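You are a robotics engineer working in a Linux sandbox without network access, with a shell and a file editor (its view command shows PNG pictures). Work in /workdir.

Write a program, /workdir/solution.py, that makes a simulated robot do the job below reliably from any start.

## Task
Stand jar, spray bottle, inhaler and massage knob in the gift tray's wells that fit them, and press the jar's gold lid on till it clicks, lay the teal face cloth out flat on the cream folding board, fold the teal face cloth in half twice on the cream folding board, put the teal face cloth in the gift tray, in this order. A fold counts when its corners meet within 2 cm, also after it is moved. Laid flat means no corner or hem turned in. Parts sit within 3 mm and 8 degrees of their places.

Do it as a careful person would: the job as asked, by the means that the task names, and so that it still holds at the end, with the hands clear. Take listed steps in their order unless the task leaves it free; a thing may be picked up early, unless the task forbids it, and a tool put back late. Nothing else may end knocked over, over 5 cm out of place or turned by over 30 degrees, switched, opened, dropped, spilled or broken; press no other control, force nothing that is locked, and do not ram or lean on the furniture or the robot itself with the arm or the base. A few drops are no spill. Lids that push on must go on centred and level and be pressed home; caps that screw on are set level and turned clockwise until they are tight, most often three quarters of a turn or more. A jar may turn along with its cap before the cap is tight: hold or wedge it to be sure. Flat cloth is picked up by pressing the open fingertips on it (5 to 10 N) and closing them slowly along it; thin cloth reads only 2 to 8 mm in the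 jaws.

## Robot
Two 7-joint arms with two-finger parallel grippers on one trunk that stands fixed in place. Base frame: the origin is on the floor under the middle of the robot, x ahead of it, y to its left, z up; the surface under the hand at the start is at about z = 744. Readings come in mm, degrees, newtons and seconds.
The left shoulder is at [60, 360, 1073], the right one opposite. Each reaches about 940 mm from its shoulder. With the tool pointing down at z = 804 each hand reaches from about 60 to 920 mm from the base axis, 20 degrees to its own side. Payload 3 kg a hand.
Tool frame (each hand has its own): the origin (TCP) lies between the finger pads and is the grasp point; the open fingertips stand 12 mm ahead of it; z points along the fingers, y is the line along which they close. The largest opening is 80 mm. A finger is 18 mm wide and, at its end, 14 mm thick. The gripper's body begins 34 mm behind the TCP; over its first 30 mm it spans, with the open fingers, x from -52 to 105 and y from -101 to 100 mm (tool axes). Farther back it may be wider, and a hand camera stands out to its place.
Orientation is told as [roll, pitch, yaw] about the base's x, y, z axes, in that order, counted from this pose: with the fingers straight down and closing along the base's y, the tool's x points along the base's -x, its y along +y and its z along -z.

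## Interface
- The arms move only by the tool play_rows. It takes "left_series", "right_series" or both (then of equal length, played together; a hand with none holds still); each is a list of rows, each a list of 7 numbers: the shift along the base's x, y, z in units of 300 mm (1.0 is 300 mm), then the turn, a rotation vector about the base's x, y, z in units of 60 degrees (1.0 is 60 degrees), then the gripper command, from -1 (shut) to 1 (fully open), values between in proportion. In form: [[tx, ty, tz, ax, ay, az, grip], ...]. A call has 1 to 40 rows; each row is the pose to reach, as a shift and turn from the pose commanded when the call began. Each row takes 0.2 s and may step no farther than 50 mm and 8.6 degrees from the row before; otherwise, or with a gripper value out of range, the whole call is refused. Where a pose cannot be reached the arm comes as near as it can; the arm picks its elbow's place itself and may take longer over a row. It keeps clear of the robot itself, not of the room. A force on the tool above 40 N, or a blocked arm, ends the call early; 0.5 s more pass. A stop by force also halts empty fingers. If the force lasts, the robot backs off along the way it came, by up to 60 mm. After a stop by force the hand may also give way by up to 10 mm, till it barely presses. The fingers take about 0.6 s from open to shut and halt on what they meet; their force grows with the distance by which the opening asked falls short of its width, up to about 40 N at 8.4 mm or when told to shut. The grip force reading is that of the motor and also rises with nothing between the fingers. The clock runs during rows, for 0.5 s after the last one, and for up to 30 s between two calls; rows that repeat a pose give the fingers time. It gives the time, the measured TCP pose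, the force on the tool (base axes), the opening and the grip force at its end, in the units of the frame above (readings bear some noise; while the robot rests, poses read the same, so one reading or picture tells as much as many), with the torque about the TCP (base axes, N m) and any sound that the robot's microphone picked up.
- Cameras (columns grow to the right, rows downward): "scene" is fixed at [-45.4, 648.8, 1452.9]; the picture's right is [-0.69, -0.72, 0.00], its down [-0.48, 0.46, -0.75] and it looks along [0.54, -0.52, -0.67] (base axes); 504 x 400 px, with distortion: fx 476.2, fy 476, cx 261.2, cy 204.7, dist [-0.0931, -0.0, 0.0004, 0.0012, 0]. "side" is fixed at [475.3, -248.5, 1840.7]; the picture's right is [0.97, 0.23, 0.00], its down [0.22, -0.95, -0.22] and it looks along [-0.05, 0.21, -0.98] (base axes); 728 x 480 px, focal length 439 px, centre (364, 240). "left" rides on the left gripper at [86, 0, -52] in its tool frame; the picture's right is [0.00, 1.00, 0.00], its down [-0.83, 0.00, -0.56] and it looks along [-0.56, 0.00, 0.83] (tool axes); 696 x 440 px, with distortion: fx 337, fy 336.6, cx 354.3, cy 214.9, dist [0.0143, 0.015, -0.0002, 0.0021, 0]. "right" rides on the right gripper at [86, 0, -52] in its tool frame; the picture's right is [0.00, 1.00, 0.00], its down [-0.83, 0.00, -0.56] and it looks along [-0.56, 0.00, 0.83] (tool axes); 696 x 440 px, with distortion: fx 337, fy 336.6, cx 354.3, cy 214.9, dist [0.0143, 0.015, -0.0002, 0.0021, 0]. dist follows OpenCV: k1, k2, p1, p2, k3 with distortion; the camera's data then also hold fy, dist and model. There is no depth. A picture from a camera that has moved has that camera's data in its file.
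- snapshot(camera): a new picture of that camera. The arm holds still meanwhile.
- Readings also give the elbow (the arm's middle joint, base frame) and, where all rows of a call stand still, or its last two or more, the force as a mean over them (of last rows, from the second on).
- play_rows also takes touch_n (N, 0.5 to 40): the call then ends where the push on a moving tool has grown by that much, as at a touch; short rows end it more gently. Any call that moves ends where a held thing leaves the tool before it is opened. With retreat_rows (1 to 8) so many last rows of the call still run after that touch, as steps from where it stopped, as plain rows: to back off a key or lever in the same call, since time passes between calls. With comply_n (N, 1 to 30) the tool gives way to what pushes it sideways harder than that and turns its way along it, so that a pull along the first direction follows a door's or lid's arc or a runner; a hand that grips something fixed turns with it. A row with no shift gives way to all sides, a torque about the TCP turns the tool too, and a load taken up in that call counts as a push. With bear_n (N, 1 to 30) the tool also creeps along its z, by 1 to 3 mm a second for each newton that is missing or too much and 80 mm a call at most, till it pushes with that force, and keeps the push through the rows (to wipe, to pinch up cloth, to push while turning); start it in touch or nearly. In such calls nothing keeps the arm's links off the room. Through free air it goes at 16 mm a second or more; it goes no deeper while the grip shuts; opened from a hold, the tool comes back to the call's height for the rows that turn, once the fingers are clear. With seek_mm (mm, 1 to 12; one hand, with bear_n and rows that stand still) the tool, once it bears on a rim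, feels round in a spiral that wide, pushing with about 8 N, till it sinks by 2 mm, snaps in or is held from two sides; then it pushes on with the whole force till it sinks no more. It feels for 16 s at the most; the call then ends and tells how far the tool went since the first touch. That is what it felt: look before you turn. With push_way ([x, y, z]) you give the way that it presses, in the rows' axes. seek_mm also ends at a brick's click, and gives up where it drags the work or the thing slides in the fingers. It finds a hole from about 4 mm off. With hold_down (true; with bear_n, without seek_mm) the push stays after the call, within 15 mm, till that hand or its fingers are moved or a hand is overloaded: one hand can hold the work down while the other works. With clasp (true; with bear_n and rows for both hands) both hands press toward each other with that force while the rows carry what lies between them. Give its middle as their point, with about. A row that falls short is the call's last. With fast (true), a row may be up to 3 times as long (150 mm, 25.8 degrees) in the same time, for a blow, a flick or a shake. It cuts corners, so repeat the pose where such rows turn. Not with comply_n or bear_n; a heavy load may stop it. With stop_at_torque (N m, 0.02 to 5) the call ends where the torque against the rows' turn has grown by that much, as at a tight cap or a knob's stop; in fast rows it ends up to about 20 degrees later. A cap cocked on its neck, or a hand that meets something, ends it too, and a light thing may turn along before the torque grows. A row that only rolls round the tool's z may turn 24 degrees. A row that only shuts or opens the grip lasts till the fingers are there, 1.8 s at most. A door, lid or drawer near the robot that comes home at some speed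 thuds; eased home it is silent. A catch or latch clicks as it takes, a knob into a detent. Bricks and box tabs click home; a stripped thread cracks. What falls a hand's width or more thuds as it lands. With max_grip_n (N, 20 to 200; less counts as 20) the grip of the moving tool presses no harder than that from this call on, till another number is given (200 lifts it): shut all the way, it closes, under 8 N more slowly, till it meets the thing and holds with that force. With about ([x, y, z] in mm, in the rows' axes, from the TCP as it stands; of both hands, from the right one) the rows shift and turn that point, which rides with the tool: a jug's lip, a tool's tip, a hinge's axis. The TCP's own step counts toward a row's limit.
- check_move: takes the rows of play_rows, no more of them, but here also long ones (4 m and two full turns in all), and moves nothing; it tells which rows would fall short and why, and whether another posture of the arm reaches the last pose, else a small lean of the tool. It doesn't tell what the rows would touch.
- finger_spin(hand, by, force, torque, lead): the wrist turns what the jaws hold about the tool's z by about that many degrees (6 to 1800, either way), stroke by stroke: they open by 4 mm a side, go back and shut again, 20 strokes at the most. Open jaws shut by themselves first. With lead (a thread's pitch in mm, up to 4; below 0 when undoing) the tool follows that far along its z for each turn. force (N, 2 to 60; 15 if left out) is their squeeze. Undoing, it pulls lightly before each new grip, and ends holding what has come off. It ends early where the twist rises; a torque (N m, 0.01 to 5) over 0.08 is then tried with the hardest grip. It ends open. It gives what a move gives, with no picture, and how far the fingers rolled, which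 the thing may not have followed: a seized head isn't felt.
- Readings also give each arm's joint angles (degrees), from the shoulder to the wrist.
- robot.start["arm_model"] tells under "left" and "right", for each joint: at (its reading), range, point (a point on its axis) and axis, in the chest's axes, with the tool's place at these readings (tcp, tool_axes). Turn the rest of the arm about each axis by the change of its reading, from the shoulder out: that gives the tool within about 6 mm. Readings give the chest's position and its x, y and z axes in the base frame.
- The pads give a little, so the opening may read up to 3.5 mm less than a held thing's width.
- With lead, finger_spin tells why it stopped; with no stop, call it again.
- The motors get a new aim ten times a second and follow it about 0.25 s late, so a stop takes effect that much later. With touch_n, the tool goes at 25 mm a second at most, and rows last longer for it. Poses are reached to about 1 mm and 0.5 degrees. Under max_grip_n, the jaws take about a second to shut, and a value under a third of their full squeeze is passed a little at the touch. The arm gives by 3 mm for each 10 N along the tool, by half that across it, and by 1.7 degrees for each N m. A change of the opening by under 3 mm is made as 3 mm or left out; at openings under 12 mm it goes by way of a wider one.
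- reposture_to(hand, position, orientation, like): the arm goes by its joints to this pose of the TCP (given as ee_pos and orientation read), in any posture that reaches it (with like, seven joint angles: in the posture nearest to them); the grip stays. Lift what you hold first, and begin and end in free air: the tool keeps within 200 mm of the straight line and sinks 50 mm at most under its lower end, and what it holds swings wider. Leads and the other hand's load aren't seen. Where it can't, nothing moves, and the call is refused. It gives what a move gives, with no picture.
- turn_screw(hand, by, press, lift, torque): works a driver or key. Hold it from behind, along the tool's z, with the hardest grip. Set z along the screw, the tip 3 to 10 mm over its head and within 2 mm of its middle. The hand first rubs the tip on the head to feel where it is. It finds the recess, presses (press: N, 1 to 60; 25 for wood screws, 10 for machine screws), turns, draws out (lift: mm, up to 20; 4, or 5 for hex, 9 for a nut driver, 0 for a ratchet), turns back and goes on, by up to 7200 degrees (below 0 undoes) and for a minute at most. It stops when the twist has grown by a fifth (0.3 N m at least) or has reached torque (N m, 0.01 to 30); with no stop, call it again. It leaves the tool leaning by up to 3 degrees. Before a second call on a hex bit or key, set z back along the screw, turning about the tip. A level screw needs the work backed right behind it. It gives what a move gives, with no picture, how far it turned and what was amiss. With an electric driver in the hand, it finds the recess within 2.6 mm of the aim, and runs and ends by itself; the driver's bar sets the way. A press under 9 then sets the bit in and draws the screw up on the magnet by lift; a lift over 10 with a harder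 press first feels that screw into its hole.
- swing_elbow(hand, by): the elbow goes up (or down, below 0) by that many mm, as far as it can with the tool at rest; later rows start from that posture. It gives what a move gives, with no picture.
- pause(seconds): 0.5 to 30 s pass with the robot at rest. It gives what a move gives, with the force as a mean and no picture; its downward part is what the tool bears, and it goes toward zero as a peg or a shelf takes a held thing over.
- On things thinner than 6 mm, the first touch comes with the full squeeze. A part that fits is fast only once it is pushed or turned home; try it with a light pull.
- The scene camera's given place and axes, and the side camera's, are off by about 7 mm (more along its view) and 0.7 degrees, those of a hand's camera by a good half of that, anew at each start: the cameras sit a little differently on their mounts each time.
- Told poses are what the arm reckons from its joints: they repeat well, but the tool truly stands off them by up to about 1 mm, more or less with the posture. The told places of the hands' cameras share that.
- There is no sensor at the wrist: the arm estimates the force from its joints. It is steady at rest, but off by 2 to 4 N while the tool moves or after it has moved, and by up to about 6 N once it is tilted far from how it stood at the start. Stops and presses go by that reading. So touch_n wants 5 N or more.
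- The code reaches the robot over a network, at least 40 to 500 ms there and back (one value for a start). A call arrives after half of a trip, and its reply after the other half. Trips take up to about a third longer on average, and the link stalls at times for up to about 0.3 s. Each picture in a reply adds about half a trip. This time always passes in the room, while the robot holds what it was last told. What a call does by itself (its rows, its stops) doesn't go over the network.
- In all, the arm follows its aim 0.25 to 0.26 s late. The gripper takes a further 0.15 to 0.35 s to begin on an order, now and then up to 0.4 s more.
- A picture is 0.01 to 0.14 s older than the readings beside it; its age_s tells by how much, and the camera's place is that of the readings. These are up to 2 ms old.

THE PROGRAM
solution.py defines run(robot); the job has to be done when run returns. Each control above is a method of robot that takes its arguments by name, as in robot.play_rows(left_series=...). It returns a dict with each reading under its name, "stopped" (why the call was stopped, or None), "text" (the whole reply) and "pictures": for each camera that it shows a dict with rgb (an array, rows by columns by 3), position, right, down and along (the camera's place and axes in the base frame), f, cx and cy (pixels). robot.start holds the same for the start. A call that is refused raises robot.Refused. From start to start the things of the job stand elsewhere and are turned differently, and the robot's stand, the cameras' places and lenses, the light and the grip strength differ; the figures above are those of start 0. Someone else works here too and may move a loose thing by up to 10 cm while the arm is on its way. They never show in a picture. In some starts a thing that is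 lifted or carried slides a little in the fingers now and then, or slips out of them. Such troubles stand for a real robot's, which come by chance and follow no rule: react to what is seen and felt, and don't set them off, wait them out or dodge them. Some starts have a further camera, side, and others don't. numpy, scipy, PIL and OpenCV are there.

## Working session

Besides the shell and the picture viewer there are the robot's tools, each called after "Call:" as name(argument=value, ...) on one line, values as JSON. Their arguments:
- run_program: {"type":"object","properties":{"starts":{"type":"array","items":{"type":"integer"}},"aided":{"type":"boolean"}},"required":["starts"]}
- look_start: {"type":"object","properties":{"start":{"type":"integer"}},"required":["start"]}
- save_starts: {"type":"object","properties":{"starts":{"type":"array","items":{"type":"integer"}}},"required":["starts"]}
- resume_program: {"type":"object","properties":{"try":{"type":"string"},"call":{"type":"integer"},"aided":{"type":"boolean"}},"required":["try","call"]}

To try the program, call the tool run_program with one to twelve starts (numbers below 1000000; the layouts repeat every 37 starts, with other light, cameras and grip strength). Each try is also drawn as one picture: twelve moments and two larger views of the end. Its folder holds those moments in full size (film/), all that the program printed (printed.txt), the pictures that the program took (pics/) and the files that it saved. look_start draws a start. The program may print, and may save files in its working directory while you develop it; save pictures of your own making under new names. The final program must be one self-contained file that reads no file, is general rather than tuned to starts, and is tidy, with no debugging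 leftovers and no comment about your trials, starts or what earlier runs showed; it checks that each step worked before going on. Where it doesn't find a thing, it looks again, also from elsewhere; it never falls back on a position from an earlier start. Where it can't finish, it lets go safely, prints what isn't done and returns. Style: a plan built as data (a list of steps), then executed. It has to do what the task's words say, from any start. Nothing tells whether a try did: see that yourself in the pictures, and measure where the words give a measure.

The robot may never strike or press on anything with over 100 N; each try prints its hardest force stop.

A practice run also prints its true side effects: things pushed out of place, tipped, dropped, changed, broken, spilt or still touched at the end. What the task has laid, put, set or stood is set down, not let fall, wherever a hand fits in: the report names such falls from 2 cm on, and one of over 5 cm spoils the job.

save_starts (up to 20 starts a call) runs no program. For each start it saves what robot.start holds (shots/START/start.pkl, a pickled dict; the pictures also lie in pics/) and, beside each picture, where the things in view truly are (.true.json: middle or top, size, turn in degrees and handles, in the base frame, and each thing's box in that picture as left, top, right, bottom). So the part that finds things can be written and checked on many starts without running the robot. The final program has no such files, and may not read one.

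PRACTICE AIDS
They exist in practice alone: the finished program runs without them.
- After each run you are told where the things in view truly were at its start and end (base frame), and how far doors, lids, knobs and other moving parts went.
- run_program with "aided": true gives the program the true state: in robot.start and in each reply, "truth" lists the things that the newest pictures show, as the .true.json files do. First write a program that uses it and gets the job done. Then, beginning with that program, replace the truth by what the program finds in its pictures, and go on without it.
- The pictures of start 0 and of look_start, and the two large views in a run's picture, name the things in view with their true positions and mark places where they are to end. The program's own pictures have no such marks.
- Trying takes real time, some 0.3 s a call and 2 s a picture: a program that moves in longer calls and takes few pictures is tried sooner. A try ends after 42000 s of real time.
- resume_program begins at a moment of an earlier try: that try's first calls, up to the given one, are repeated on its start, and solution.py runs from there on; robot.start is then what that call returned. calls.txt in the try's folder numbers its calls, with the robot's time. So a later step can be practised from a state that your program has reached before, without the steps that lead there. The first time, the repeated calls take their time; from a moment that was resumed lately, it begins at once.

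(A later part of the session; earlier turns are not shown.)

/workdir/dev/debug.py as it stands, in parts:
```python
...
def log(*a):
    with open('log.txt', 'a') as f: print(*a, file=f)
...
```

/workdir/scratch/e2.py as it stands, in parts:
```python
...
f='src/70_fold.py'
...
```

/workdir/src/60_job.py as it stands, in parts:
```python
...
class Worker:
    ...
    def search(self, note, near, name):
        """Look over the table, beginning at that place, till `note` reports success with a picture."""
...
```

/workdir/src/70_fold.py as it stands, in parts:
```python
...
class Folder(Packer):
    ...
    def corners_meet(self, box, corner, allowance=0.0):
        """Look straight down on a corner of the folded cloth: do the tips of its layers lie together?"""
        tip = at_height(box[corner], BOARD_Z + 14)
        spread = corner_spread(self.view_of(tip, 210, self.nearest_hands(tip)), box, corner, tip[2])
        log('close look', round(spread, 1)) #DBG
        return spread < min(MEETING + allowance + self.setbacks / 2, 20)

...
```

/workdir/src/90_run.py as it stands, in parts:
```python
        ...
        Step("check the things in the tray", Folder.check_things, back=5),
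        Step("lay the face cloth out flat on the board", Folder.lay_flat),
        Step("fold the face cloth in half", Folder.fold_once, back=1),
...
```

Call:
run_program(starts=[1,4,6,8,11,13,17,19,22,26,27,33], aided=true)

```text
start 1: the program ran to its end; ended at 1301 s after 622 calls; force stops 0; side effects: none; picture: runs/026_start1/film.png
truly, at the start (base frame, mm): brown gift tray middle [689.0, -291.0, 755.0], turned -91.0 degrees; green balm jar middle [891.0, 276.0, 759.0], turned -138.0 degrees; sealed spray bottle middle [798.0, 361.0, 779.0], turned -75.0 degrees; white inhaler stick middle [810.0, 260.0, 773.0], turned 42.0 degrees; wooden massage knob middle [923.0, 364.0, 769.0], turned 65.0 degrees; gold lid middle [752.0, 249.0, 748.0], turned -129.0 degrees; teal face cloth middle [579.0, 387.0, 765.0], its own corners [[666.0, 423.0, 743.0], [584.0, 329.0, 743.0], [652.0, 299.0, 743.0], [577.0, 499.0, 746.0]], 25% lying open; cream folding board top [722.0, 25.0, 744.0], turned -90.0 degrees; gift tray top [656.0, -290.0, 744.0], turned -91.0 degrees; open bottle of rub middle [435.0, 636.0, 771.0], turned 51.0 degrees
truly, at the end (base frame, mm): brown gift tray middle [690.0, -290.0, 755.0], turned -91.0 degrees; green balm jar middle [788.0, -221.0, 763.0], turned -177.0 degrees; sealed spray bottle middle [789.0, -274.0, 783.0], turned -86.0 degrees; white inhaler stick middle [788.0, -319.0, 777.0], turned -78.0 degrees; wooden massage knob middle [787.0, -363.0, 773.0], turned -14.0 degrees; gold lid middle [789.0, -221.0, 783.0], turned -79.0 degrees; teal face cloth middle [648.0, -307.0, 759.0], its own corners [[728.0, -362.0, 769.0], [715.0, -375.0, 747.0], [716.0, -380.0, 753.0], [726.0, -377.0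, 757.0]], 25% lying open; cream folding board top [722.0, 25.0, 744.0], turned -90.0 degrees; gift tray top [657.0, -289.0, 744.0], turned -91.0 degrees; blue spray box middle [575.0, -535.0, 781.0], turned 0.0 degrees; purple roll-on box middle [579.0, -603.0, 781.0], turned 0.0 degrees; yellow balm box middle [575.0, -671.0, 781.0], turned 0.0 degrees
Could not lay the face cloth out flat on the board: the face cloth did not come to lie flat
Could not lay the face cloth out flat on the board: the face cloth did not come to lie flat
Could not lay the face cloth out flat on the board: the face cloth did not come to lie flat
Could not lay the face cloth out flat on the board: the face cloth did not come to lie flat
Could not lay the face cloth out flat on the board: the face cloth did not come to lie flat
^^^^^^^^^^^^^^^^^^^^^^^^^^^^^^^^^^^^^^^^^^^^^^
  File "solution.py", line 2169, in call
    if r.get('clock', 0) > _last.get('limit', 1300): raise KeyboardInterrupt('time limit')
                                                     ^^^^^^^^^^^^^^^^^^^^^^^^^^^^^^^^^^^^^
KeyboardInterrupt: time limit

start 4: the program ran to its end; ended at 1301 s after 539 calls; force stops 0; side effects: gift cloth is still touched; picture: runs/026_start4/film.png
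truly, at the start (base frame, mm): brown gift tray middle [638.0, -138.0, 755.0], turned -89.0 degrees; green balm jar middle [778.0, 421.0, 759.0], turned -141.0 degrees; sealed spray bottle middle [646.0, 400.0, 779.0], turned -91.0 degrees; white inhaler stick middle [613.0, 451.0, 773.0], turned -20.0 degrees; wooden massage knob middle [763.0, 569.0, 769.0], turned -160.0 degrees; gold lid middle [764.0, 498.0, 748.0], turned 99.0 degrees; teal face cloth middle [532.0, 540.0, 764.0], its own corners [[614.0, 592.0, 756.0], [550.0, 469.0, 744.0], [522.0, 406.0, 765.0], [566.0, 656.0, 743.0]], 25% lying open; cream folding board top [622.0, 175.0, 744.0], turned -90.0 degrees; gift tray top [606.0, -138.0, 744.0], turned -89.0 degrees; open bottle of rub middle [215.0, 786.0, 771.0], turned -43.0 degrees; open bottle of rub middle [275.0, 786.0, 771.0], turned 4.0 degrees; open bottle of rub middle [215.0, 844.0, 771.0], turned 98.0 degrees; open bottle of rub middle [275.0, 844.0, 771.0], turned 145.0 degrees; open bottle of rub middle [335.0, 786.0, 771.0], turned 51.0 degrees; small blue tray middle [275.0, 815.0, 747.0], turned -90.0 degrees; open bottle of rub middle [335.0, 844.0, 771.0], turned -168.0 degrees
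truly, at the end (base frame, mm): brown gift tray middle [639.0, -138.0, 755.0], turned -90.0 degrees; green balm jar middle [735.0, -67.0, 763.0], turned -144.0 degrees; sealed spray bottle middle [736.0, -120.0, 783.0], turned -140.0 degrees; white inhaler stick middle [737.0, -166.0, 777.0], turned -50.0 degrees; wooden massage knob middle [738.0, -210.0, 773.0], turned 149.0 degrees; gold lid middle [735.0, -67.0, 782.0], turned 5.0 degrees; teal face cloth middle [685.0, 247.0, 757.0], its own corners [[760.0, 318.0, 756.0], [753.0, 304.0, 790.0], [746.0, 264.0, 780.0], [760.0, 313.0, 751.0]], 26% lying open; cream folding board top [622.0, 175.0, 744.0], turned -90.0 degrees; gift tray top [606.0, -138.0, 744.0], turned -90.0 degrees; yellow balm box middle [475.0, -521.0, 781.0], turned 0.0 degrees; purple roll-on box middle [479.0, -453.0, 781.0], turned 0.0 degrees; blue spray box middle [475.0, -385.0, 781.0], turned 0.0 degrees; red inhaler box middle [479.0, -589.0, 781.0], turned 0.0 degrees; small brown order carton left bottom flap middle [423.0, -740.0, 748.0], turned to 0.0 degrees (shut 90.0, open 0.0)
truly, parts that move: small brown order carton left bottom flap turns from 90 (shut) to 0 (open) degrees: 0 at the start, 0 to 0 on the way, 0 at the end
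^^^^^^^^^^^^^^^^^^^^^^^^^^^^^^^^^^^^^^^^^^^^^^
  File "solution.py", line 2169, in call
    if r.get('clock', 0) > _last.get('limit', 1300): raise KeyboardInterrupt('time limit')
                                                     ^^^^^^^^^^^^^^^^^^^^^^^^^^^^^^^^^^^^^
KeyboardInterrupt: time limit

start 6: the program ran to its end; ended at 593 s after 301 calls; force stops 0; side effects: none; picture: runs/026_start6/film.png
truly, at the start (base frame, mm): brown gift tray middle [562.0, -285.0, 755.0], turned -91.0 degrees; green balm jar middle [572.0, 256.0, 759.0], turned -88.0 degrees; sealed spray bottle middle [788.0, 431.0, 779.0], turned -10.0 degrees; white inhaler stick middle [666.0, 454.0, 773.0], turned -86.0 degrees; wooden massage knob middle [679.0, 255.0, 769.0], turned 73.0 degrees; gold lid middle [752.0, 268.0, 748.0], turned -150.0 degrees; teal face cloth middle [478.0, 357.0, 763.0], its own corners [[576.0, 398.0, 743.0], [499.0, 300.0, 743.0], [455.0, 251.0, 743.0], [526.0, 479.0, 743.0]], 27% lying open; cream folding board top [622.0, 25.0, 744.0], turned -90.0 degrees; gift tray top [530.0, -284.0, 744.0], turned -91.0 degrees; open bottle of rub middle [335.0, 636.0, 771.0], turned 51.0 degrees
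truly, at the end (base frame, mm): brown gift tray middle [564.0, -286.0, 755.0], turned -91.0 degrees; green balm jar middle [664.0, -219.0, 763.0], turned -99.0 degrees; sealed spray bottle middle [662.0, -272.0, 783.0], turned -40.0 degrees; white inhaler stick middle [661.0, -317.0, 777.0], turned -117.0 degrees; wooden massage knob middle [660.0, -360.0, 773.0], turned -48.0 degrees; gold lid middle [664.0, -219.0, 782.0], turned 170.0 degrees; teal face cloth middle [526.0, -290.0, 759.0], its own corners [[603.0, -355.0, 756.0], [605.0, -344.0, 754.0], [611.0, -333.0, 747.0], [601.0, -346.0, 767.0]], 25% lying open; cream folding board top [622.0, 25.0, 744.0], turned -90.0 degrees; gift tray top [531.0, -285.0, 744.0], turned -91.0 degrees; open bottle of rub middle [335.0, 636.0, 771.0], turned 51.0 degrees; open bottle of rub middle [275.0, 636.0, 771.0], turned 4.0 degrees; blue spray box middle [475.0, -535.0, 781.0], turned 0.0 degrees; open bottle of rub middle [335.0, 694.0, 771.0], turned -168.0 degrees; open bottle of rub middle [215.0, 636.0, 771.0], turned -43.0 degrees; open bottle of rub middle [275.0, 694.0, 771.0], turned 145.0 degrees; purple roll-on box middle [479.0, -603.0, 781.0], turned 0.0 degrees

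start 8: the program ran to its end; ended at 112 s after 57 calls; force stops 0; side effects: none; picture: runs/026_start8/film.png
truly, at the start (base frame, mm): brown gift tray middle [593.0, -208.0, 755.0], turned -99.0 degrees; green balm jar middle [760.0, 520.0, 759.0], turned -20.0 degrees; sealed spray bottle middle [829.0, 387.0, 779.0], turned -159.0 degrees; white inhaler stick middle [730.0, 321.0, 773.0], turned 126.0 degrees; wooden massage knob middle [726.0, 426.0, 769.0], turned -38.0 degrees; gold lid middle [642.0, 457.0, 748.0], turned 147.0 degrees; teal face cloth middle [491.0, 446.0, 761.0], its own corners [[574.0, 502.0, 743.0], [508.0, 376.0, 743.0], [538.0, 322.0, 743.0], [516.0, 551.0, 743.0]], 27% lying open; cream folding board top [622.0, 125.0, 744.0], turned -90.0 degrees; gift tray top [561.0, -203.0, 744.0], turned -99.0 degrees; open bottle of rub middle [335.0, 736.0, 771.0], turned 51.0 degrees
truly, at the end (base frame, mm): brown gift tray middle [593.0, -208.0, 755.0], turned -99.0 degrees; green balm jar middle [701.0, -153.0, 763.0], turned -49.0 degrees; sealed spray bottle middle [829.0, 387.0, 779.0], turned -159.0 degrees; white inhaler stick middle [582.0, 245.0, 777.0], turned 115.0 degrees; wooden massage knob middle [672.0, 245.0, 773.0], turned -58.0 degrees; gold lid middle [642.0, 457.0, 748.0], turned 147.0 degrees; teal face cloth middle [491.0, 446.0, 761.0], its own corners [[574.0, 502.0, 743.0], [508.0, 376.0, 743.0], [538.0, 322.0, 743.0], [516.0, 551.0, 743.0]], 27% lying open; cream folding board top [622.0, 125.0, 744.0], turned -90.0 degrees; gift tray top [561.0, -203.0, 744.0], turned -99.0 degrees; purple roll-on box middle [479.0, -503.0, 781.0], turned 0.0 degrees; blue spray box middle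 [475.0, -435.0, 781.0], turned 0.0 degrees; yellow balm box middle [475.0, -571.0, 781.0], turned 0.0 degrees; open bottle of rub middle [335.0, 736.0, 771.0], turned 51.0 degrees; red inhaler box middle [479.0, -639.0, 781.0], turned 0.0 degrees; small blue tray middle [275.0, 765.0, 747.0], turned -90.0 degrees
Could not stand the spray bottle in its well: no hand finds room to move the spray bottle
Could not stand the spray bottle in its well: no hand finds room to move the spray bottle
Could not stand the spray bottle in its well: no hand finds room to move the spray bottle
Could not stand the spray bottle in its well: no hand finds room to move the spray bottle
Could not stand the spray bottle in its well: no hand finds room to move the spray bottle
Could not stand the spray bottle in its well: no hand finds room to move the spray bottle
Could not stand the spray bottle in its well: no hand finds room to move the spray bottle
Could not stand the spray bottle in its well: no hand finds room to move the spray bottle
Could not stand the spray bottle in its well: no hand finds room to move the spray bottle
Could not stand the spray bottle in its well: no hand finds room to move the spray bottle
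Could not stand the spray bottle in its well: no hand finds room to move the spray bottle
Not done: stand the spray bottle in its well; stand the inhaler in its well; stand the massage knob in its well; set the gold lid on the jar; press the lid till it clicks; check the things in the tray; lay the face cloth out flat on the board; fold the face cloth in half; fold it in half again; put it in the gift tray; check the things in the tray once more

start 11: the program ran to its end; ended at 1302 s after 576 calls; force stops 0; side effects: none; picture: runs/026_start11/film.png
truly, at the start (base frame, mm): brown gift tray middle [694.0, -301.0, 755.0], turned 81.0 degrees; green balm jar middle [820.0, 344.0, 759.0], turned 132.0 degrees; sealed spray bottle middle [818.0, 413.0, 779.0], turned 176.0 degrees; white inhaler stick middle [879.0, 280.0, 773.0], turned 109.0 degrees; wooden massage knob middle [700.0, 302.0, 769.0], turned 8.0 degrees; gold lid middle [908.0, 390.0, 748.0], turned 160.0 degrees; teal face cloth middle [593.0, 395.0, 767.0], its own corners [[674.0, 445.0, 753.0], [611.0, 327.0, 743.0], [529.0, 328.0, 763.0], [632.0, 498.0, 743.0]], 22% lying open; cream folding board top [722.0, 25.0, 744.0], turned -90.0 degrees; gift tray top [727.0, -306.0, 744.0], turned 81.0 degrees; open bottle of rub middle [435.0, 636.0, 771.0], turned 51.0 degrees; open bottle of rub middle [375.0, 636.0, 771.0], turned 4.0 degrees
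truly, at the end (base frame, mm): brown gift tray middle [695.0, -301.0, 755.0], turned 81.0 degrees; green balm jar middle [588.0, -355.0, 763.0], turned 101.0 degrees; sealed spray bottle middle [595.0, -302.0, 783.0], turned 127.0 degrees; white inhaler stick middle [602.0, -258.0, 777.0], turned 49.0 degrees; wooden massage knob middle [609.0, -214.0, 773.0], turned -52.0 degrees; gold lid middle [588.0, -355.0, 782.0], turned 130.0 degrees; teal face cloth middle [719.0, -321.0, 762.0], its own corners [[776.0, -388.0, 747.0], [788.0, -385.0, 774.0], [782.0, -394.0, 753.0], [772.0, -392.0, 753.0]], 23% lying open; cream folding board top [722.0, 25.0, 744.0], turned -90.0 degrees; gift tray top [727.0, -306.0, 744.0], turned 81.0 degrees; blue spray box middle [575.0, -535.0, 781.0], turned 0.0 degrees; purple roll-on box middle [579.0, -603.0, 781.0], turned 0.0 degrees; yellow balm box middle [575.0, -671.0, 781.0], turned 0.0 degrees
Could not lay the face cloth out flat on the board: the face cloth did not come to lie flat
^^^^^^^^^^^^^^^^^^^^^^^^^^^^^^^^^^^^^^^^^^^^^^
  File "solution.py", line 2169, in call
    if r.get('clock', 0) > _last.get('limit', 1300): raise KeyboardInterrupt('time limit')
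                                                     ^^^^^^^^^^^^^^^^^^^^^^^^^^^^^^^^^^^^^
KeyboardInterrupt: time limit

start 13: the program ran to its end; ended at 1304 s after 822 calls; force stops 4, the hardest at 40 N; side effects: none; picture: runs/026_start13/film.png
truly, at the start (base frame, mm): brown gift tray middle [472.0, -170.0, 755.0], turned -95.0 degrees; green balm jar middle [687.0, 493.0, 759.0], turned 131.0 degrees; sealed spray bottle middle [617.0, 592.0, 779.0], turned -99.0 degrees; white inhaler stick middle [606.0, 460.0, 773.0], turned 42.0 degrees; wooden massage knob middle [493.0, 643.0, 769.0], turned 71.0 degrees; gold lid middle [480.0, 383.0, 748.0], turned 116.0 degrees; teal face cloth middle [390.0, 529.0, 763.0], its own corners [[492.0, 547.0, 752.0], [400.0, 472.0, 743.0], [418.0, 429.0, 746.0], [443.0, 617.0, 744.0]], 24% lying open; cream folding board top [522.0, 175.0, 744.0], turned -90.0 degrees; gift tray top [440.0, -167.0, 744.0], turned -95.0 degrees
truly, at the end (base frame, mm): brown gift tray middle [474.0, -170.0, 755.0], turned -95.0 degrees; green balm jar middle [577.0, -109.0, 763.0], turned 121.0 degrees; sealed spray bottle middle [573.0, -161.0, 783.0], turned 178.0 degrees; white inhaler stick middle [570.0, -206.0, 777.0], turned -40.0 degrees; wooden massage knob middle [566.0, -250.0, 773.0], turned -9.0 degrees; gold lid middle [577.0, -109.0, 783.0], turned -15.0 degrees; teal face cloth middle [505.0, 144.0, 751.0], its own corners [[633.0, 280.0, 753.0], [341.0, 277.0, 747.0], [497.0, 93.0, 747.0], [629.0, -13.0, 750.0]], 79% lying open; cream folding board top [522.0, 175.0, 744.0], turned -90.0 degrees; gift tray top [441.0, -168.0, 744.0], turned -95.0 degrees; purple roll-on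 box middle [379.0, -453.0, 781.0], turned 0.0 degrees; yellow balm box middle [375.0, -521.0, 781.0], turned 0.0 degrees; blue spray box middle [375.0, -385.0, 781.0], turned 0.0 degrees; red inhaler box middle [379.0, -589.0, 781.0], turned 0.0 degrees; carton leaflet middle [644.0, -535.0, 873.0], turned -90.0 degrees; small brown order carton left bottom flap middle [323.0, -740.0, 748.0], turned to 0.0 degrees (shut 90.0, open 0.0); small brown order carton left wall middle [410.0, -740.0, 748.0], turned to 2.0 degrees (shut 90.0, open 0.0)
truly, parts that move: small brown order carton left wall turns from 90 (shut) to 0 (open) degrees: 2 at the start, 2 to 2 on the way, 2 at the end; small brown order carton left bottom flap turns from 90 (shut) to 0 (open) degrees: 0 at the start, 0 to 0 on the way, 0 at the end
Could not lay the face cloth out flat on the board: the face cloth did not come to lie flat
^^^^^^^^^^^^^^^^^^^^^^^^^^^^^^^^^^^^^^^^^^^^^^
  File "solution.py", line 2169, in call
    if r.get('clock', 0) > _last.get('limit', 1300): raise KeyboardInterrupt('time limit')
                                                     ^^^^^^^^^^^^^^^^^^^^^^^^^^^^^^^^^^^^^
KeyboardInterrupt: time limit

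start 17: the program ran to its end; ended at 1301 s after 549 calls; force stops 0; side effects: gift cloth is still touched; picture: runs/026_start17/film.png
truly, at the start (base frame, mm): brown gift tray middle [669.0, -57.0, 755.0], turned -98.0 degrees; green balm jar middle [698.0, 664.0, 759.0], turned -86.0 degrees; sealed spray bottle middle [470.0, 490.0, 779.0], turned -151.0 degrees; white inhaler stick middle [749.0, 617.0, 773.0], turned 67.0 degrees; wooden massage knob middle [717.0, 734.0, 769.0], turned -78.0 degrees; gold lid middle [802.0, 700.0, 748.0], turned -11.0 degrees; teal face cloth middle [519.0, 653.0, 762.0], its own corners [[615.0, 704.0, 743.0], [548.0, 578.0, 743.0], [503.0, 628.0, 796.0], [538.0, 750.0, 751.0]], 24% lying open; cream folding board top [622.0, 275.0, 744.0], turned -90.0 degrees; gift tray top [636.0, -52.0, 744.0], turned -98.0 degrees; blue spray box middle [475.0, -285.0, 781.0], turned 0.0 degrees
truly, at the end (base frame, mm): brown gift tray middle [669.0, -57.0, 755.0], turned -99.0 degrees; green balm jar middle [777.0, -3.0, 763.0], turned -137.0 degrees; sealed spray bottle middle [768.0, -56.0, 783.0], turned 159.0 degrees; white inhaler stick middle [761.0, -100.0, 777.0], turned 7.0 degrees; wooden massage knob middle [755.0, -143.0, 773.0], turned 122.0 degrees; gold lid middle [777.0, -3.0, 782.0], turned -62.0 degrees; teal face cloth middle [630.0, -65.0, 761.0], its own corners [[694.0, -108.0, 780.0], [697.0, -108.0, 785.0], [699.0, -101.0, 804.0], [697.0, -109.0, 770.0]], 22% lying open; cream folding board top [622.0, 275.0, 744.0], turned -90.0 degrees; gift tray top [637.0, -52.0, 744.0], turned -99.0 degrees; blue spray box middle [475.0, -285.0, 781.0], turned 0.0 degrees; purple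 roll-on box middle [479.0, -353.0, 781.0], turned 0.0 degrees; carton leaflet middle [744.0, -435.0, 873.0], turned -90.0 degrees; red inhaler box middle [479.0, -489.0, 781.0], turned 0.0 degrees; yellow balm box middle [475.0, -421.0, 781.0], turned 0.0 degrees; small brown order carton left bottom flap middle [423.0, -640.0, 748.0], turned to 0.0 degrees (shut 90.0, open 0.0); small brown order carton front bottom flap middle [419.0, -665.0, 742.0], turned to 0.0 degrees (shut 90.0, open 0.0)
truly, parts that move: small brown order carton left bottom flap turns from 90 (shut) to 0 (open) degrees: 0 at the start, 0 to 0 on the way, 0 at the end; small brown order carton left wall turns from 90 (shut) to 0 (open) degrees: 2 at the start, 2 to 2 on the way, 2 at the end; small brown order carton front bottom flap turns from 90 (shut) to 0 (open) degrees: 0 at the start, 0 to 0 on the way, 0 at the end
^^^^^^^^^^^^^^^^^^^^^^^^^^^^^^^^^^^^^^^^^^^^^^
  File "solution.py", line 2169, in call
    if r.get('clock', 0) > _last.get('limit', 1300): raise KeyboardInterrupt('time limit')
                                                     ^^^^^^^^^^^^^^^^^^^^^^^^^^^^^^^^^^^^^
KeyboardInterrupt: time limit

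start 19: the program ran to its end; ended at 1261 s after 539 calls; force stops 3, the hardest at 40 N; side effects: none; picture: runs/026_start19/film.png
truly, at the start (base frame, mm): brown gift tray middle [472.0, -193.0, 755.0], turned -87.0 degrees; green balm jar middle [494.0, 338.0, 759.0], turned 173.0 degrees; sealed spray bottle middle [561.0, 453.0, 779.0], turned 136.0 degrees; white inhaler stick middle [477.0, 582.0, 773.0], turned -89.0 degrees; wooden massage knob middle [698.0, 371.0, 769.0], turned -21.0 degrees; gold lid middle [574.0, 530.0, 748.0], turned 176.0 degrees; teal face cloth middle [400.0, 482.0, 766.0], its own corners [[478.0, 531.0, 746.0], [414.0, 418.0, 744.0], [329.0, 427.0, 769.0], [430.0, 611.0, 743.0]], 22% lying open; cream folding board top [522.0, 125.0, 744.0], turned -90.0 degrees; gift tray top [439.0, -195.0, 744.0], turned -87.0 degrees
truly, at the end (base frame, mm): brown gift tray middle [473.0, -194.0, 755.0], turned -87.0 degrees; green balm jar middle [568.0, -119.0, 763.0], turned 172.0 degrees; sealed spray bottle middle [571.0, -173.0, 783.0], turned 86.0 degrees; white inhaler stick middle [573.0, -217.0, 777.0], turned -179.0 degrees; wooden massage knob middle [575.0, -261.0, 773.0], turned -72.0 degrees; gold lid middle [568.0, -119.0, 782.0], turned 75.0 degrees; teal face cloth middle [437.0, -212.0, 756.0], its own corners [[521.0, -267.0, 769.0], [520.0, -273.0, 749.0], [509.0, -281.0, 750.0], [513.0, -277.0, 756.0]], 26% lying open; cream folding board top [522.0, 125.0, 744.0], turned -90.0 degrees; gift tray top [441.0, -196.0, 744.0], turned -87.0 degrees; purple roll-on box middle [379.0, -503.0, 781.0], turned 0.0 degrees; blue spray box middle [375.0, -435.0, 781.0], turned 0.0 degrees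; yellow balm box middle [375.0, -571.0, 781.0], turned 0.0 degrees; red inhaler box middle [379.0, -639.0, 781.0], turned 0.0 degrees; open bottle of rub middle [235.0, 736.0, 771.0], turned 51.0 degrees; open bottle of rub middle [175.0, 736.0, 771.0], turned 4.0 degrees; open bottle of rub middle [235.0, 794.0, 771.0], turned -168.0 degrees

start 22: the program ran to its end; ended at 1304 s after 553 calls; force stops 0; side effects: none; picture: runs/026_start22/film.png
truly, at the start (base frame, mm): brown gift tray middle [712.0, -238.0, 755.0], turned -87.0 degrees; green balm jar middle [859.0, 283.0, 759.0], turned 44.0 degrees; sealed spray bottle middle [784.0, 277.0, 779.0], turned -133.0 degrees; white inhaler stick middle [780.0, 424.0, 773.0], turned 170.0 degrees; wooden massage knob middle [838.0, 494.0, 769.0], turned -148.0 degrees; gold lid middle [816.0, 359.0, 748.0], turned -159.0 degrees; teal face cloth middle [543.0, 451.0, 762.0], its own corners [[644.0, 469.0, 743.0], [559.0, 391.0, 743.0], [548.0, 336.0, 753.0], [572.0, 593.0, 750.0]], 26% lying open; cream folding board top [672.0, 75.0, 744.0], turned -90.0 degrees; gift tray top [680.0, -239.0, 744.0], turned -87.0 degrees; open bottle of rub middle [265.0, 744.0, 771.0], turned 98.0 degrees; open bottle of rub middle [265.0, 686.0, 771.0], turned -43.0 degrees; open bottle of rub middle [325.0, 744.0, 771.0], turned 145.0 degrees; open bottle of rub middle [325.0, 686.0, 771.0], turned 4.0 degrees; open bottle of rub middle [385.0, 744.0, 771.0], turned -168.0 degrees; open bottle of rub middle [385.0, 686.0, 771.0], turned 51.0 degrees; small blue tray middle [325.0, 715.0, 747.0], turned -90.0 degrees
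truly, at the end (base frame, mm): brown gift tray middle [713.0, -237.0, 755.0], turned -87.0 degrees; green balm jar middle [807.0, -162.0, 763.0], turned -6.0 degrees; sealed spray bottle middle [810.0, -214.0, 783.0], turned 137.0 degrees; white inhaler stick middle [812.0, -261.0, 777.0], turned 141.0 degrees; wooden massage knob middle [814.0, -304.0, 773.0], turned 92.0 degrees; gold lid middle [807.0, -162.0, 782.0], turned 90.0 degrees; teal face cloth middle [660.0, -246.0, 761.0], its own corners [[746.0, -324.0, 757.0], [742.0, -322.0, 752.0], [669.0, -250.0, 747.0], [746.0, -311.0, 765.0]], 26% lying open; cream folding board top [672.0, 75.0, 744.0], turned -90.0 degrees; gift tray top [681.0, -238.0, 744.0], turned -87.0 degrees; blue spray box middle [525.0, -485.0, 781.0], turned 0.0 degrees; purple roll-on box middle [529.0, -553.0, 781.0], turned 0.0 degrees; yellow balm box middle [525.0, -621.0, 781.0], turned 0.0 degrees; red inhaler box middle [529.0, -689.0, 781.0], turned 0.0 degrees
Could not lay the face cloth out flat on the board: the face cloth did not come to lie flat
Could not lay the face cloth out flat on the board: the face cloth did not come to lie flat
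Could not lay the face cloth out flat on the board: the face cloth did not come to lie flat
Could not lay the face cloth out flat on the board: the face cloth did not come to lie flat
Could not lay the face cloth out flat on the board: the face cloth did not come to lie flat
Could not lay the face cloth out flat on the board: the face cloth did not come to lie flat
^^^^^^^^^^^^^^^^^^^^^^^^^^^^^^^^^^^^^^^^^^^^^^
  File "solution.py", line 2169, in call
    if r.get('clock', 0) > _last.get('limit', 1300): raise KeyboardInterrupt('time limit')
                                                     ^^^^^^^^^^^^^^^^^^^^^^^^^^^^^^^^^^^^^
KeyboardInterrupt: time limit

start 26: the program ran to its end; ended at 1301 s after 555 calls; force stops 0; side effects: none; picture: runs/026_start26/film.png
truly, at the start (base frame, mm): brown gift tray middle [666.0, -44.0, 755.0], turned -89.0 degrees; green balm jar middle [558.0, 494.0, 759.0], turned -125.0 degrees; sealed spray bottle middle [643.0, 501.0, 779.0], turned -17.0 degrees; white inhaler stick middle [807.0, 583.0, 773.0], turned 27.0 degrees; wooden massage knob middle [741.0, 671.0, 769.0], turned -114.0 degrees; gold lid middle [772.0, 527.0, 748.0], turned -174.0 degrees; teal face cloth middle [569.0, 651.0, 764.0], its own corners [[659.0, 671.0, 746.0], [552.0, 589.0, 743.0], [548.0, 520.0, 743.0], [621.0, 747.0, 743.0]], 24% lying open; cream folding board top [672.0, 275.0, 744.0], turned -90.0 degrees; gift tray top [634.0, -45.0, 744.0], turned -89.0 degrees; blue spray box middle [525.0, -285.0, 781.0], turned 0.0 degrees; purple roll-on box middle [529.0, -353.0, 781.0], turned 0.0 degrees
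truly, at the end (base frame, mm): brown gift tray middle [668.0, -45.0, 755.0], turned -89.0 degrees; green balm jar middle [765.0, 26.0, 763.0], turned 166.0 degrees; sealed spray bottle middle [766.0, -26.0, 783.0], turned -76.0 degrees; white inhaler stick middle [766.0, -71.0, 777.0], turned 7.0 degrees; wooden massage knob middle [766.0, -114.0, 773.0], turned 155.0 degrees; gold lid middle [765.0, 26.0, 782.0], turned 97.0 degrees; teal face cloth middle [630.0, 339.0, 756.0], its own corners [[714.0, 509.0, 743.0], [537.0, 400.0, 747.0], [606.0, 147.0, 764.0], [593.0, 257.0, 774.0]], 41% lying open; cream folding board top [672.0, 275.0, 744.0], turned -90.0 degrees; gift tray top [635.0, -45.0, 744.0], turned -89.0 degrees; red inhaler box middle [529.0, -489.0, 781.0], turned 0.0 degrees; yellow balm box middle [525.0, -421.0, 781.0], turned 0.0 degrees; purple roll-on box middle [529.0, -353.0, 781.0], turned 0.0 degrees; small brown order carton left bottom flap middle [473.0, -640.0, 748.0], turned to 0.0 degrees (shut 90.0, open 0.0); blue spray box middle [525.0, -285.0, 781.0], turned 0.0 degrees; small brown order carton front bottom flap middle [469.0, -665.0, 742.0], turned to 0.0 degrees (shut 90.0, open 0.0); small brown order carton left wall middle [560.0, -640.0, 748.0], turned to 2.0 degrees (shut 90.0, open 0.0)
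truly, parts that move: small brown order carton left bottom flap turns from 90 (shut) to 0 (open) degrees: 0 at the start, 0 to 0 on the way, 0 at the end; small brown order carton left wall turns from 90 (shut) to 0 (open) degrees: 2 at the start, 2 to 2 on the way, 2 at the end; small brown order carton front bottom flap turns from 90 (shut) to 0 (open) degrees: 0 at the start, 0 to 0 on the way, 0 at the end
Could not lay the face cloth out flat on the board: the face cloth did not come to lie flat
^^^^^^^^^^^^^^^^^^^^^^^^^^^^^^^^^^^^^^^^^^^^^^
  File "solution.py", line 2169, in call
    if r.get('clock', 0) > _last.get('limit', 1300): raise KeyboardInterrupt('time limit')
                                                     ^^^^^^^^^^^^^^^^^^^^^^^^^^^^^^^^^^^^^
KeyboardInterrupt: time limit

start 27: the program ran to its end; ended at 495 s after 218 calls; force stops 0; side effects: none; picture: runs/026_start27/film.png
truly, at the start (base frame, mm): brown gift tray middle [594.0, -11.0, 755.0], turned -83.0 degrees; green balm jar middle [604.0, 687.0, 759.0], turned -154.0 degrees; sealed spray bottle middle [717.0, 694.0, 779.0], turned 151.0 degrees; white inhaler stick middle [514.0, 553.0, 773.0], turned 110.0 degrees; wooden massage knob middle [662.0, 762.0, 769.0], turned 77.0 degrees; gold lid middle [708.0, 621.0, 748.0], turned 155.0 degrees; teal face cloth middle [444.0, 647.0, 763.0], its own corners [[536.0, 664.0, 743.0], [420.0, 588.0, 743.0], [415.0, 521.0, 743.0], [512.0, 718.0, 743.0]], 27% lying open; cream folding board top [572.0, 325.0, 744.0], turned -90.0 degrees; gift tray top [562.0, -15.0, 744.0], turned -83.0 degrees; blue spray box middle [425.0, -235.0, 781.0], turned 0.0 degrees
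truly, at the end (base frame, mm): brown gift tray middle [597.0, -11.0, 755.0], turned -83.0 degrees; green balm jar middle [687.0, 70.0, 763.0], turned 174.0 degrees; sealed spray bottle middle [693.0, 17.0, 783.0], turned 77.0 degrees; white inhaler stick middle [699.0, -27.0, 777.0], turned 50.0 degrees; wooden massage knob middle [703.0, -71.0, 773.0], turned 6.0 degrees; gold lid middle [687.0, 70.0, 782.0], turned 85.0 degrees; teal face cloth middle [570.0, -41.0, 762.0], its own corners [[657.0, -73.0, 759.0], [649.0, -74.0, 789.0], [653.0, -88.0, 775.0], [657.0, -76.0, 770.0]], 23% lying open; cream folding board top [572.0, 325.0, 744.0], turned -90.0 degrees; gift tray top [565.0, -15.0, 744.0], turned -83.0 degrees; red inhaler box middle [429.0, -439.0, 781.0], turned 0.0 degrees; yellow balm box middle [425.0, -371.0, 781.0], turned 0.0 degrees; small brown order carton left bottom flap middle [373.0, -590.0, 748.0], turned to 0.0 degrees (shut 90.0, open 0.0); purple roll-on box middle [429.0, -303.0, 781.0], turned 0.0 degrees; small brown order carton front bottom flap middle [369.0, -615.0, 742.0], turned to 0.0 degrees (shut 90.0, open 0.0); small brown order carton left wall middle [460.0, -590.0, 748.0], turned to 2.0 degrees (shut 90.0, open 0.0); small brown order carton middle [460.0, -615.0, 742.0], turned -90.0 degrees
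truly, parts that move: small brown order carton left bottom flap turns from 90 (shut) to 0 (open) degrees: 0 at the start, 0 to 0 on the way, 0 at the end; small brown order carton left wall turns from 90 (shut) to 0 (open) degrees: 2 at the start, 2 to 2 on the way, 2 at the end; small brown order carton left top flap turns from 90 (shut) to 0 (open) degrees: 0 at the start, 0 to 0 on the way, 0 at the end; small brown order carton front bottom flap turns from 90 (shut) to 0 (open) degrees: 0 at the start, 0 to 0 on the way, 0 at the end

start 33: the program ran to its end; ended at 522 s after 233 calls; force stops 0; side effects: none; picture: runs/026_start33/film.png
truly, at the start (base frame, mm): brown gift tray middle [656.0, -114.0, 755.0], turned -91.0 degrees; green balm jar middle [797.0, 471.0, 759.0], turned -166.0 degrees; sealed spray bottle middle [645.0, 467.0, 779.0], turned -35.0 degrees; white inhaler stick middle [749.0, 532.0, 773.0], turned -7.0 degrees; wooden massage knob middle [773.0, 609.0, 769.0], turned -158.0 degrees; gold lid middle [609.0, 540.0, 748.0], turned 27.0 degrees; teal face cloth middle [490.0, 619.0, 761.0], its own corners [[603.0, 615.0, 754.0], [512.0, 551.0, 743.0], [432.0, 503.0, 748.0], [475.0, 755.0, 746.0]], 32% lying open; cream folding board top [622.0, 225.0, 744.0], turned -90.0 degrees; gift tray top [623.0, -113.0, 744.0], turned -91.0 degrees; open bottle of rub middle [335.0, 836.0, 771.0], turned 51.0 degrees; open bottle of rub middle [275.0, 836.0, 771.0], turned 4.0 degrees; open bottle of rub middle [335.0, 894.0, 771.0], turned -168.0 degrees; small blue tray middle [275.0, 865.0, 747.0], turned -90.0 degrees
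truly, at the end (base frame, mm): brown gift tray middle [656.0, -114.0, 755.0], turned -91.0 degrees; green balm jar middle [756.0, -47.0, 763.0], turned -168.0 degrees; sealed spray bottle middle [755.0, -98.0, 783.0], turned -94.0 degrees; white inhaler stick middle [754.0, -145.0, 777.0], turned -48.0 degrees; wooden massage knob middle [753.0, -187.0, 773.0], turned 52.0 degrees; gold lid middle [756.0, -47.0, 782.0], turned -113.0 degrees; teal face cloth middle [623.0, -97.0, 757.0], its own corners [[696.0, -23.0, 750.0], [694.0, -26.0, 758.0], [698.0, -39.0, 773.0], [700.0, -30.0, 747.0]], 25% lying open; cream folding board top [622.0, 225.0, 744.0], turned -90.0 degrees; gift tray top [623.0, -114.0, 744.0], turned -91.0 degrees; yellow balm box middle [475.0, -471.0, 781.0], turned 0.0 degrees; red inhaler box middle [479.0, -539.0, 781.0], turned 0.0 degrees; purple roll-on box middle [479.0, -403.0, 781.0], turned 0.0 degrees; blue spray box middle [475.0, -335.0, 781.0], turned 0.0 degrees; small brown order carton left bottom flap middle [423.0, -690.0, 748.0], turned to 0.0 degrees (shut 90.0, open 0.0); open bottle of rub middle [335.0, 836.0, 771.0], turned 51.0 degrees; open bottle of rub middle [275.0, 836.0, 771.0], turned 4.0 degrees
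truly, parts that move: small brown order carton left bottom flap turns from 90 (shut) to 0 (open) degrees: 0 at the start, 0 to 0 on the way, 0 at the end; small brown order carton left wall turns from 90 (shut) to 0 (open) degrees: 2 at the start, 2 to 2 on the way, 2 at the end
```

```bash
cd /workdir; cat > tools/cl.py <<'E'
"""cl.py runs...: cloth event summary"""
import sys,re,ast,numpy as np,itertools
def corners(l):
    m=re.search(r'\((\[\[.*\]\]), ([\d.]+), ([\d.]+)\)',l)
    return (np.array(ast.literal_eval(m.group(1))),float(m.group(2))) if m else None
def spread(c,two):
    d=lambda i,j:np.linalg.norm(c[i,:2]-c[j,:2])
    if two: return min(((d(0,1),d(2,3)),(d(0,3),d(1,2))),key=max)
    return (max(d(i,j) for i,j in itertools.combinations(range(4),2)),)
for r in sys.argv[1:]:
    out=[];c=None;t=0;ms=[];nh=0;step=None;box=None;miss=0;call=0
    for l in open(f'/workdir/runs/{r}/log.txt'):
        m=re.match(r'#(\d+) \[([\d.]+)',l)
        if m: t=float(m.group(2)); call=int(m.group(1))
        if ' look ' in l and l[0]=='#': c=corners(l) or c
        if l.startswith('close look'): ms.append(l.split()[-1].split('.')[0])
        if l.startswith('box'): box=[round(float(x)) for x in l.split()[-3:-1]]
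        if l.startswith('inside'): ms.append('in' if 'True' in l else 'OUT')
        if l.startswith('< handle'): nh+=1; miss+='False' in l
        m=re.match(r'> (lay_flat|fold_once|fold_again|stow)\b',l)
        if m:
            if step: out.append(f'{step}!{nh}')
            step=m.group(1); nh=0; ms=[]; box=None; miss=0
        m=re.match(r'< (lay_flat|fold_once|fold_again|stow) (\w+)',l)
        if m:
            ok='+' if m.group(2)=='True' else '-'
            if step=='lay_flat': out.append(f'\n  flat{nh}({miss}m)@{t:.0f}#{call}')
            else: out.append(f"{dict(fold_once='F1',fold_again='F2',stow='ST')[step]}{ok}{'m'*miss} T{'/'.join(str(round(x)) for x in spread(c[0],step=='fold_once'))} M{'/'.join(ms)} {box}")
            step=None
        if l.startswith('EXC') or l.startswith('REFUSED'): out.append(l[:60].strip())
    print(r,' '.join(out).replace(', ',','))
E
python3 tools/cl.py $(cd runs; ls -d 026_*)
```

```text
026_start1 
  flat9(1m)@733#342 F1+ T9/4 M4/17 [153,302] F2+ T13 M13 [164,155] ST- T22 MOUT [166,164] lay_flat!0 lay_flat!0 lay_flat!0 lay_flat!0 lay_flat!0
026_start11 
  flat2(0m)@291#172 F1+ T10/8 M6/8 [152,305] F2- T10 M53 [165,153] 
  flat9(4m)@696#331 F1+ T4/9 M6/16 [154,304] F2- T18 M47 [169,151] 
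  flat5(0m)@1007#452 F1+ T10/11 M5/19 [153,307] F2+ T12 M5 [164,156] ST- T17 Min/21 [170,163] lay_flat!0
026_start13 
  flat3(0m)@344#172 F1+ T4/10 M7/4 [150,306] F2+ T11 M14 [155,157] ST- T19 Min/19 [156,159] lay_flat!18
026_start17 
  flat3(0m)@375#187 F1+ T5/8 M4/4 [151,306] F2+ T13 M12 [156,155] ST- T23 Min/21 [160,158] 
  flat17(4m)@1186#503 F1+ T4/9 M5/7 [151,305] F2+ T9 M8 [155,153]
026_start19 
  flat2(0m)@273#148 F1+ T9/1 M6/5 [150,306] F2- T14 M18 [156,158] 
  flat4(0m)@545#250 F1+ T10/6 M5/15 [151,308] F2+ T13 M7 [154,158] ST- T25 Min/26 [156,161] REFUSED reposture_to it found no way there; nothing moved 
  flat6(1m)@955#417 F1- T15/17 M20 [154,307] 
  flat2(0m)@1103#475 F1+ T15/9 M12/10 [151,306] F2+ T9 M12 [156,156] ST+ T18 Min/18 [157,155]
026_start22 
  flat4(0m)@565#250 F1+ T9/5 M4/13 [153,307] F2+ T10 M8 [162,157] ST- T107 Min [150,184] lay_flat!0 lay_flat!0 lay_flat!0 lay_flat!0 lay_flat!0 lay_flat!0
026_start26 lay_flat!19 
  flat1(0m)@915#399 F1+ T10/5 M16/5 [156,305] F2+ T14 M16 [162,156] REFUSED reposture_to it found no way there; nothing moved ST- T23 Min/24 [166,154]
026_start27 
  flat3(0m)@331#157 F1+ T4/9 M4/13 [151,307] F2+ T10 M5 [153,157] ST+ T16 Min/16 [164,145]
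026_start33 
  flat3(1m)@351#172 F1+ T6/10 M8/4 [153,307] F2+ T10 M8 [155,157] ST+ T16 Min/15 [157,156]
026_start4 
  flat10(1m)@779#349 F1+ T7/3 M11/5 [152,306] F2+ T7 M6 [155,157] ST- T19 Min/25 [161,155] 
  flat7(3m)@1226#512 F1+ T4/9 M11/4 [152,305]
026_start6 
  flat3(0m)@419#227 F1+ T9/7 M5/11 [151,307] F2+ T13 M8 [159,159] ST+m T23 Min/9 [169,157]
026_start8 
```

```bash
cd /workdir; grep -n -A42 "^> stow" runs/026_start27/log.txt | sed -E 's/ J\[[^]]*\]//; s/\.0\b//g' | cut -c1-250 | head -60
```

```text
389:> stow
390-> see_tray
391-#192 [423 +10s] 16  L [329.7, 559.5, 1100.2] [0, 0.2, -0.1] w80 g0.1 F[0.8, -0.2, 0.5] 
392-#193 [427.3 +10s] 17  R [666.6, -2.2, 960.6] [-0.1, 11.8, 0] w80 g0 F[0.7, -2, 0.4] 
393-#194 look right ([[702, 166, 749], [696, 164, 772], [700, 156, 762], [703, 161, 756]], 0.26, 778)
394-> note_tray View
395-tray by things [599.   -9.9 -83.8] [ 0.4  0.2 -0.6  0.2 -0.1  0.1  0.3 -0.5]
396-< note_tray True
397-< see_tray View
398-> handle H(159,l[639.5 154.7]89 n9)
399-> pinch H(159,l[639.5 154.7]89 n9)
400-#195 [433.7 +13s] 17  R [329.4, -480.1, 1100.8] [0.2, 0.1, 0.2] w80 g0.1 F[0.3, -1.8, -1.5] 
401-#196 [437.6 +9s] 16  L [639.8, 178.7, 855.6] [11.9, -0.2, -1.4] w55.8 g0.1 F[-1.4, -0.9, 2.2] 
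402-#197 look left ([[702, 166, 749], [696, 164, 772], [700, 156, 762], [703, 161, 756]], 0.26, 778)
403-pinch error [0.5 2. ]
404-#198 [439.2 +5s] 3  L [640.2, 180.5, 786.9] [12, -0.1, -1.4] w55.8 g0 F[-1.5, 0.2, 1.8] 
405-#199 [441.2 +19s] 2 {'touch_n': 5} L [640.8, 180.8, 765.1] [12, -0.1, -1.4] w56.1 g0.5 F[-1.1, 0.7, 2.6] stopped in row 2 (left hand): the force on the tool changed by as much as was asked; the commanded pose now lies on the row's line, as far al
406-#200 [443.7 +29s] 7 {'bear_n': 6} L [641.1, 182, 766.8] [12, -0.2, -1.2] w21.1 g4.1 F[-1.6, 0.3, 5.5] stopped in row 5 (left hand): the held thing left the tool; the commanded pose is now the measured one
407-< pinch True
408-#201 [449.8 +93s] 27  L [544.7, 42.4, 957.8] [-0.2, 0.1, 6.3] w11.2 g34.9 F[-0.6, -0.1, 2] 
409-#202 [451.5 +28s] 5  L [545.1, 42.7, 958.6] [-0.2, 0.1, 6.2] w11.2 g34.7 F[-1, -0.4, 1.9] 
410-#203 [454.2 +45s] 10  L [583, -57.4, 781.4] [0.4, -0.2, 6.3] w11.5 g35.8 F[-0.7, 0.2, 6.2] 
411-> release ['left'] 56.00
412-#204 [455.9 +25s] 1  L [582.9, -56.9, 780.4] [0.4, -0.4, 6.5] w56.1 g0.1 F[-0.7, -1.1, 3.8] 
413-#205 [457.6 +16s] 5  L [582.8, -56.1, 869.8] [0.4, -0.1, 6.4] w56.1 g0.1 F[-1.2, 0.6, 0.3] 
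414-< release None
415-< handle True
416-> see_tray
417-#206 [459.2 +4s] 4  L [582.5, -55.9, 991] [0.4, -0.1, 6.4] w56.1 g0 F[-0.3, 0.1, 0.3] 
418-#207 [463.7 +9s] 19  L [330.5, 559.9, 1099.7] [-0.2, -0.2, -0.1] w80 g0.1 F[-1.1, -2, 1.9] 
419-#208 [468 +9s] 17  R [667.4, -2.2, 961.4] [0.1, 12.2, -0.1] w80 g0.1 F[-0.7, -1.9, 0] 
420-#209 look right ([[657, -73, 759], [649, -74, 789], [653, -88, 775], [657, -76, 770]], 0.23, 791)
421-> note_tray View
422-tray by things [598.9  -9.7 -83.8] [ 0.3  0.2 -0.5  0.1 -0.   0.2  0.2 -0.5]
423-< note_tray True
424-< see_tray View
425-> see_cloth [566.1 -13.2]
426-#210 [472.5 +8s] 17  R [329, -480.3, 1099.2] [0, -0.2, 0.3] w80 g0.1 F[1.9, -0.9, -1.5] 
427-#211 [477 +11s] 18  L [586.6, -13.5, 1113.1] [0.3, 22.2, -0.1] w80 g0.1 F[-1.3, -0.2, 1] 
428-#212 look left ([[657, -73, 759], [649, -74, 789], [653, -88, 775], [657, -76, 770]], 0.23, 791)
429-< see_cloth Cloth(area 0.24 whole True )
430-box [ 505.  -128.6] [665.5 -95.9] [636.5  46.4] [476.   13.7] 163.78855305824345 145.20630704849864 21314.25
431-inside True [105.4  88.2]
```

```bash
cd /workdir; cat > tools/stw.py <<'E'
"""stw.py runs...: per-layer offsets (u outward of the pinch, v along the edge toward the corner, z) before/after each stow"""
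import sys,re,ast,numpy as np,itertools,math
np.set_printoptions(precision=0,suppress=True,linewidth=200)
def corners(l):
    m=re.search(r'\((\[\[.*\]\]), ([\d.]+), ([\d.]+)\)',l)
    return np.array(ast.literal_eval(m.group(1)),float) if m else None
def sp(c): return max(np.linalg.norm(a[:2]-b[:2]) for a,b in itertools.combinations(c,2))
def D(a): return np.array([math.cos(math.radians(a)),math.sin(math.radians(a))])
A=[]
for r in sys.argv[1:]:
    ins=False;c=None;state=0
    for l in open(f'/workdir/runs/{r}/log.txt'):
        if l.startswith('> stow'): ins=True
        if l.startswith('< stow'): ins=False
        if ' look ' in l and l[0]=='#':
            cc=corners(l)
            if cc is not None:
                c=cc
                if state==3:
                    state=0; ch=yaw1-yaw0; u0=-D(inw); s=np.sign((before[:,:2].mean(0)-edge)@D(inw+90)); v0=s*D(inw+90); u1=-D(inw+ch); v1=s*D(inw+90+ch)
                    o=np.argsort(before[:,2]); f=lambda c,u,v:np.c_[(c[o,:2]-c[o[0],:2])@u,(c[o,:2]-c[o[0],:2])@v,c[o,2]-744]
                    a,b=f(before,u0,v0),f(c,u1,v1); A.append(b-a)
                    print(r[-7:],hand,f'in{inw:.0f} ins{(before[:,:2].mean(0)-edge)@v0:.0f} turn{ch:.0f} R{ori} w{w} sp{sp(before):.0f}>{sp(c):.0f}','u',a[1:,0],b[1:,0],'v',a[1:,1],b[1:,1],'z',a[:,2],b[:,2])
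        if ins:
            m=re.match(r'> handle H\(\d+,(\w)\[ *([-\d.]+) +([-\d.]+) *\](-?\d+)',l)
            if m: hand=m.group(1); edge=np.array([float(m.group(2)),float(m.group(3))]); inw=float(m.group(4)); before=c; state=1
            m=re.search(r'\] \[([-\d.]+), ([-\d.]+), ([-\d.]+)\] w([\d.]+)',l)
            if m and l[0]=='#':
                if state==1: yaw0=float(m.group(3)); ori=[round(float(m.group(i))) for i in (1,2)]
                if state==2: yaw1=float(m.group(3)); w=m.group(4)
            if l.startswith('< pinch'): state=2 if 'True' in l else 0
            if l.startswith('> release') and state==2: state=3
print('median change',np.median(A,0).T)
E
python3 tools/stw.py $(cd runs; ls -d 026_*)
```

```text
_start1 r in91 ins12 turn1 R[12, -12] w11.3 sp13>22 u [ 2.  6. -7.] [  5.   2. -13.] v [-2.  1.  0.] [ 1. 11. 13.] z [ 3. 10. 17. 25.] [ 3.  9. 13. 25.]
start11 r in90 ins13 turn-4 R[13, -22] w10.6 sp12>17 u [ 8. 11.  2.] [ 4.  6. -4.] v [-4.  4. -2.] [-4.  6. 12.] z [ 3.  9. 14. 31.] [ 3.  9.  9. 30.]
start13 l in-90 ins22 turn-5 R[-12, 0] w11.4 sp11>19 u [ 4.  6. -5.] [  6.   3. -13.] v [-1. -3. -1.] [-5. -4.  0.] z [ 4. 10. 17. 27.] [ 3.  7. 15. 27.]
start17 l in89 ins18 turn-7 R[12, 0] w11.9 sp13>23 u [ 3.  5. -7.] [  2.  -4. -20.] v [-2. -3.  1.] [-4. -3.  4.] z [ 5. 13. 21. 24.] [ 6. 12. 16. 21.]
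start19 l in90 ins20 turn3 R[12, 0] w9.0 sp13>25 u [ 6. 11.  2.] [22. 21. 12.] v [-1. -6. -7.] [-10. -11. -11.] z [ 6. 11. 21. 28.] [ 3.  3. 12. 27.]
start19 l in90 ins17 turn2 R[12, 0] w11.1 sp9>18 u [ 4.  5. -2.] [ 8.  4. -6.] v [-8. -8. -4.] [-11.  -7.   1.] z [ 8. 10. 16. 26.] [ 5.  6. 12. 25.]
start22 r in90 ins13 turn5 R[13, -12] w9.6 sp10>107 u [ 5. 10.  1.] [78. 81. 68.] v [ 0. -2. -7.] [66. 70. 71.] z [ 3. 13. 22. 27.] [ 3.  8. 13. 21.]
start26 l in-89 ins17 turn0 R[-12, 0] w11.1 sp14>23 u [  3.  -3. -11.] [  5.  -5. -17.] v [1. 8. 4.] [0. 7. 7.] z [ 4. 10. 11. 26.] [ 6. 11. 16. 26.]
start27 l in89 ins61 turn8 R[12, 0] w11.5 sp10>16 u [ 5. 10.  2.] [ 3. 14.  0.] v [ 1. -2. -6.] [-0. -6. -8.] z [ 5. 12. 18. 28.] [15. 26. 31. 45.]
start33 l in-91 ins21 turn0 R[-12, 0] w11.5 sp10>16 u [ 5.  7. -3.] [ 7.  4. -9.] v [-2. -6. -7.] [-4. -6. -2.] z [ 5. 10. 16. 27.] [ 3.  6. 14. 29.]
_start4 l in-93 ins20 turn4 R[-12, 0] w11.4 sp7>19 u [ 1.  2. -5.] [  1.  -7. -15.] v [-0.  3.  1.] [-4.  4.  7.] z [ 3. 10. 16. 21.] [ 3. 13. 15. 21.]
_start6 r in90 ins15 turn-2 R[12, 0] w8.8 sp14>23 u [ 5. 13.  2.] [11. 22. 13.] v [-4. -6. -6.] [ -6.  -7. -10.] z [ 3. 13. 19. 26.] [ 3. 10. 12. 23.]
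median change [[ 0.  2. -2. -6.]
 [ 0. -2.  0.  4.]
 [ 0. -2. -4. -0.]]
```

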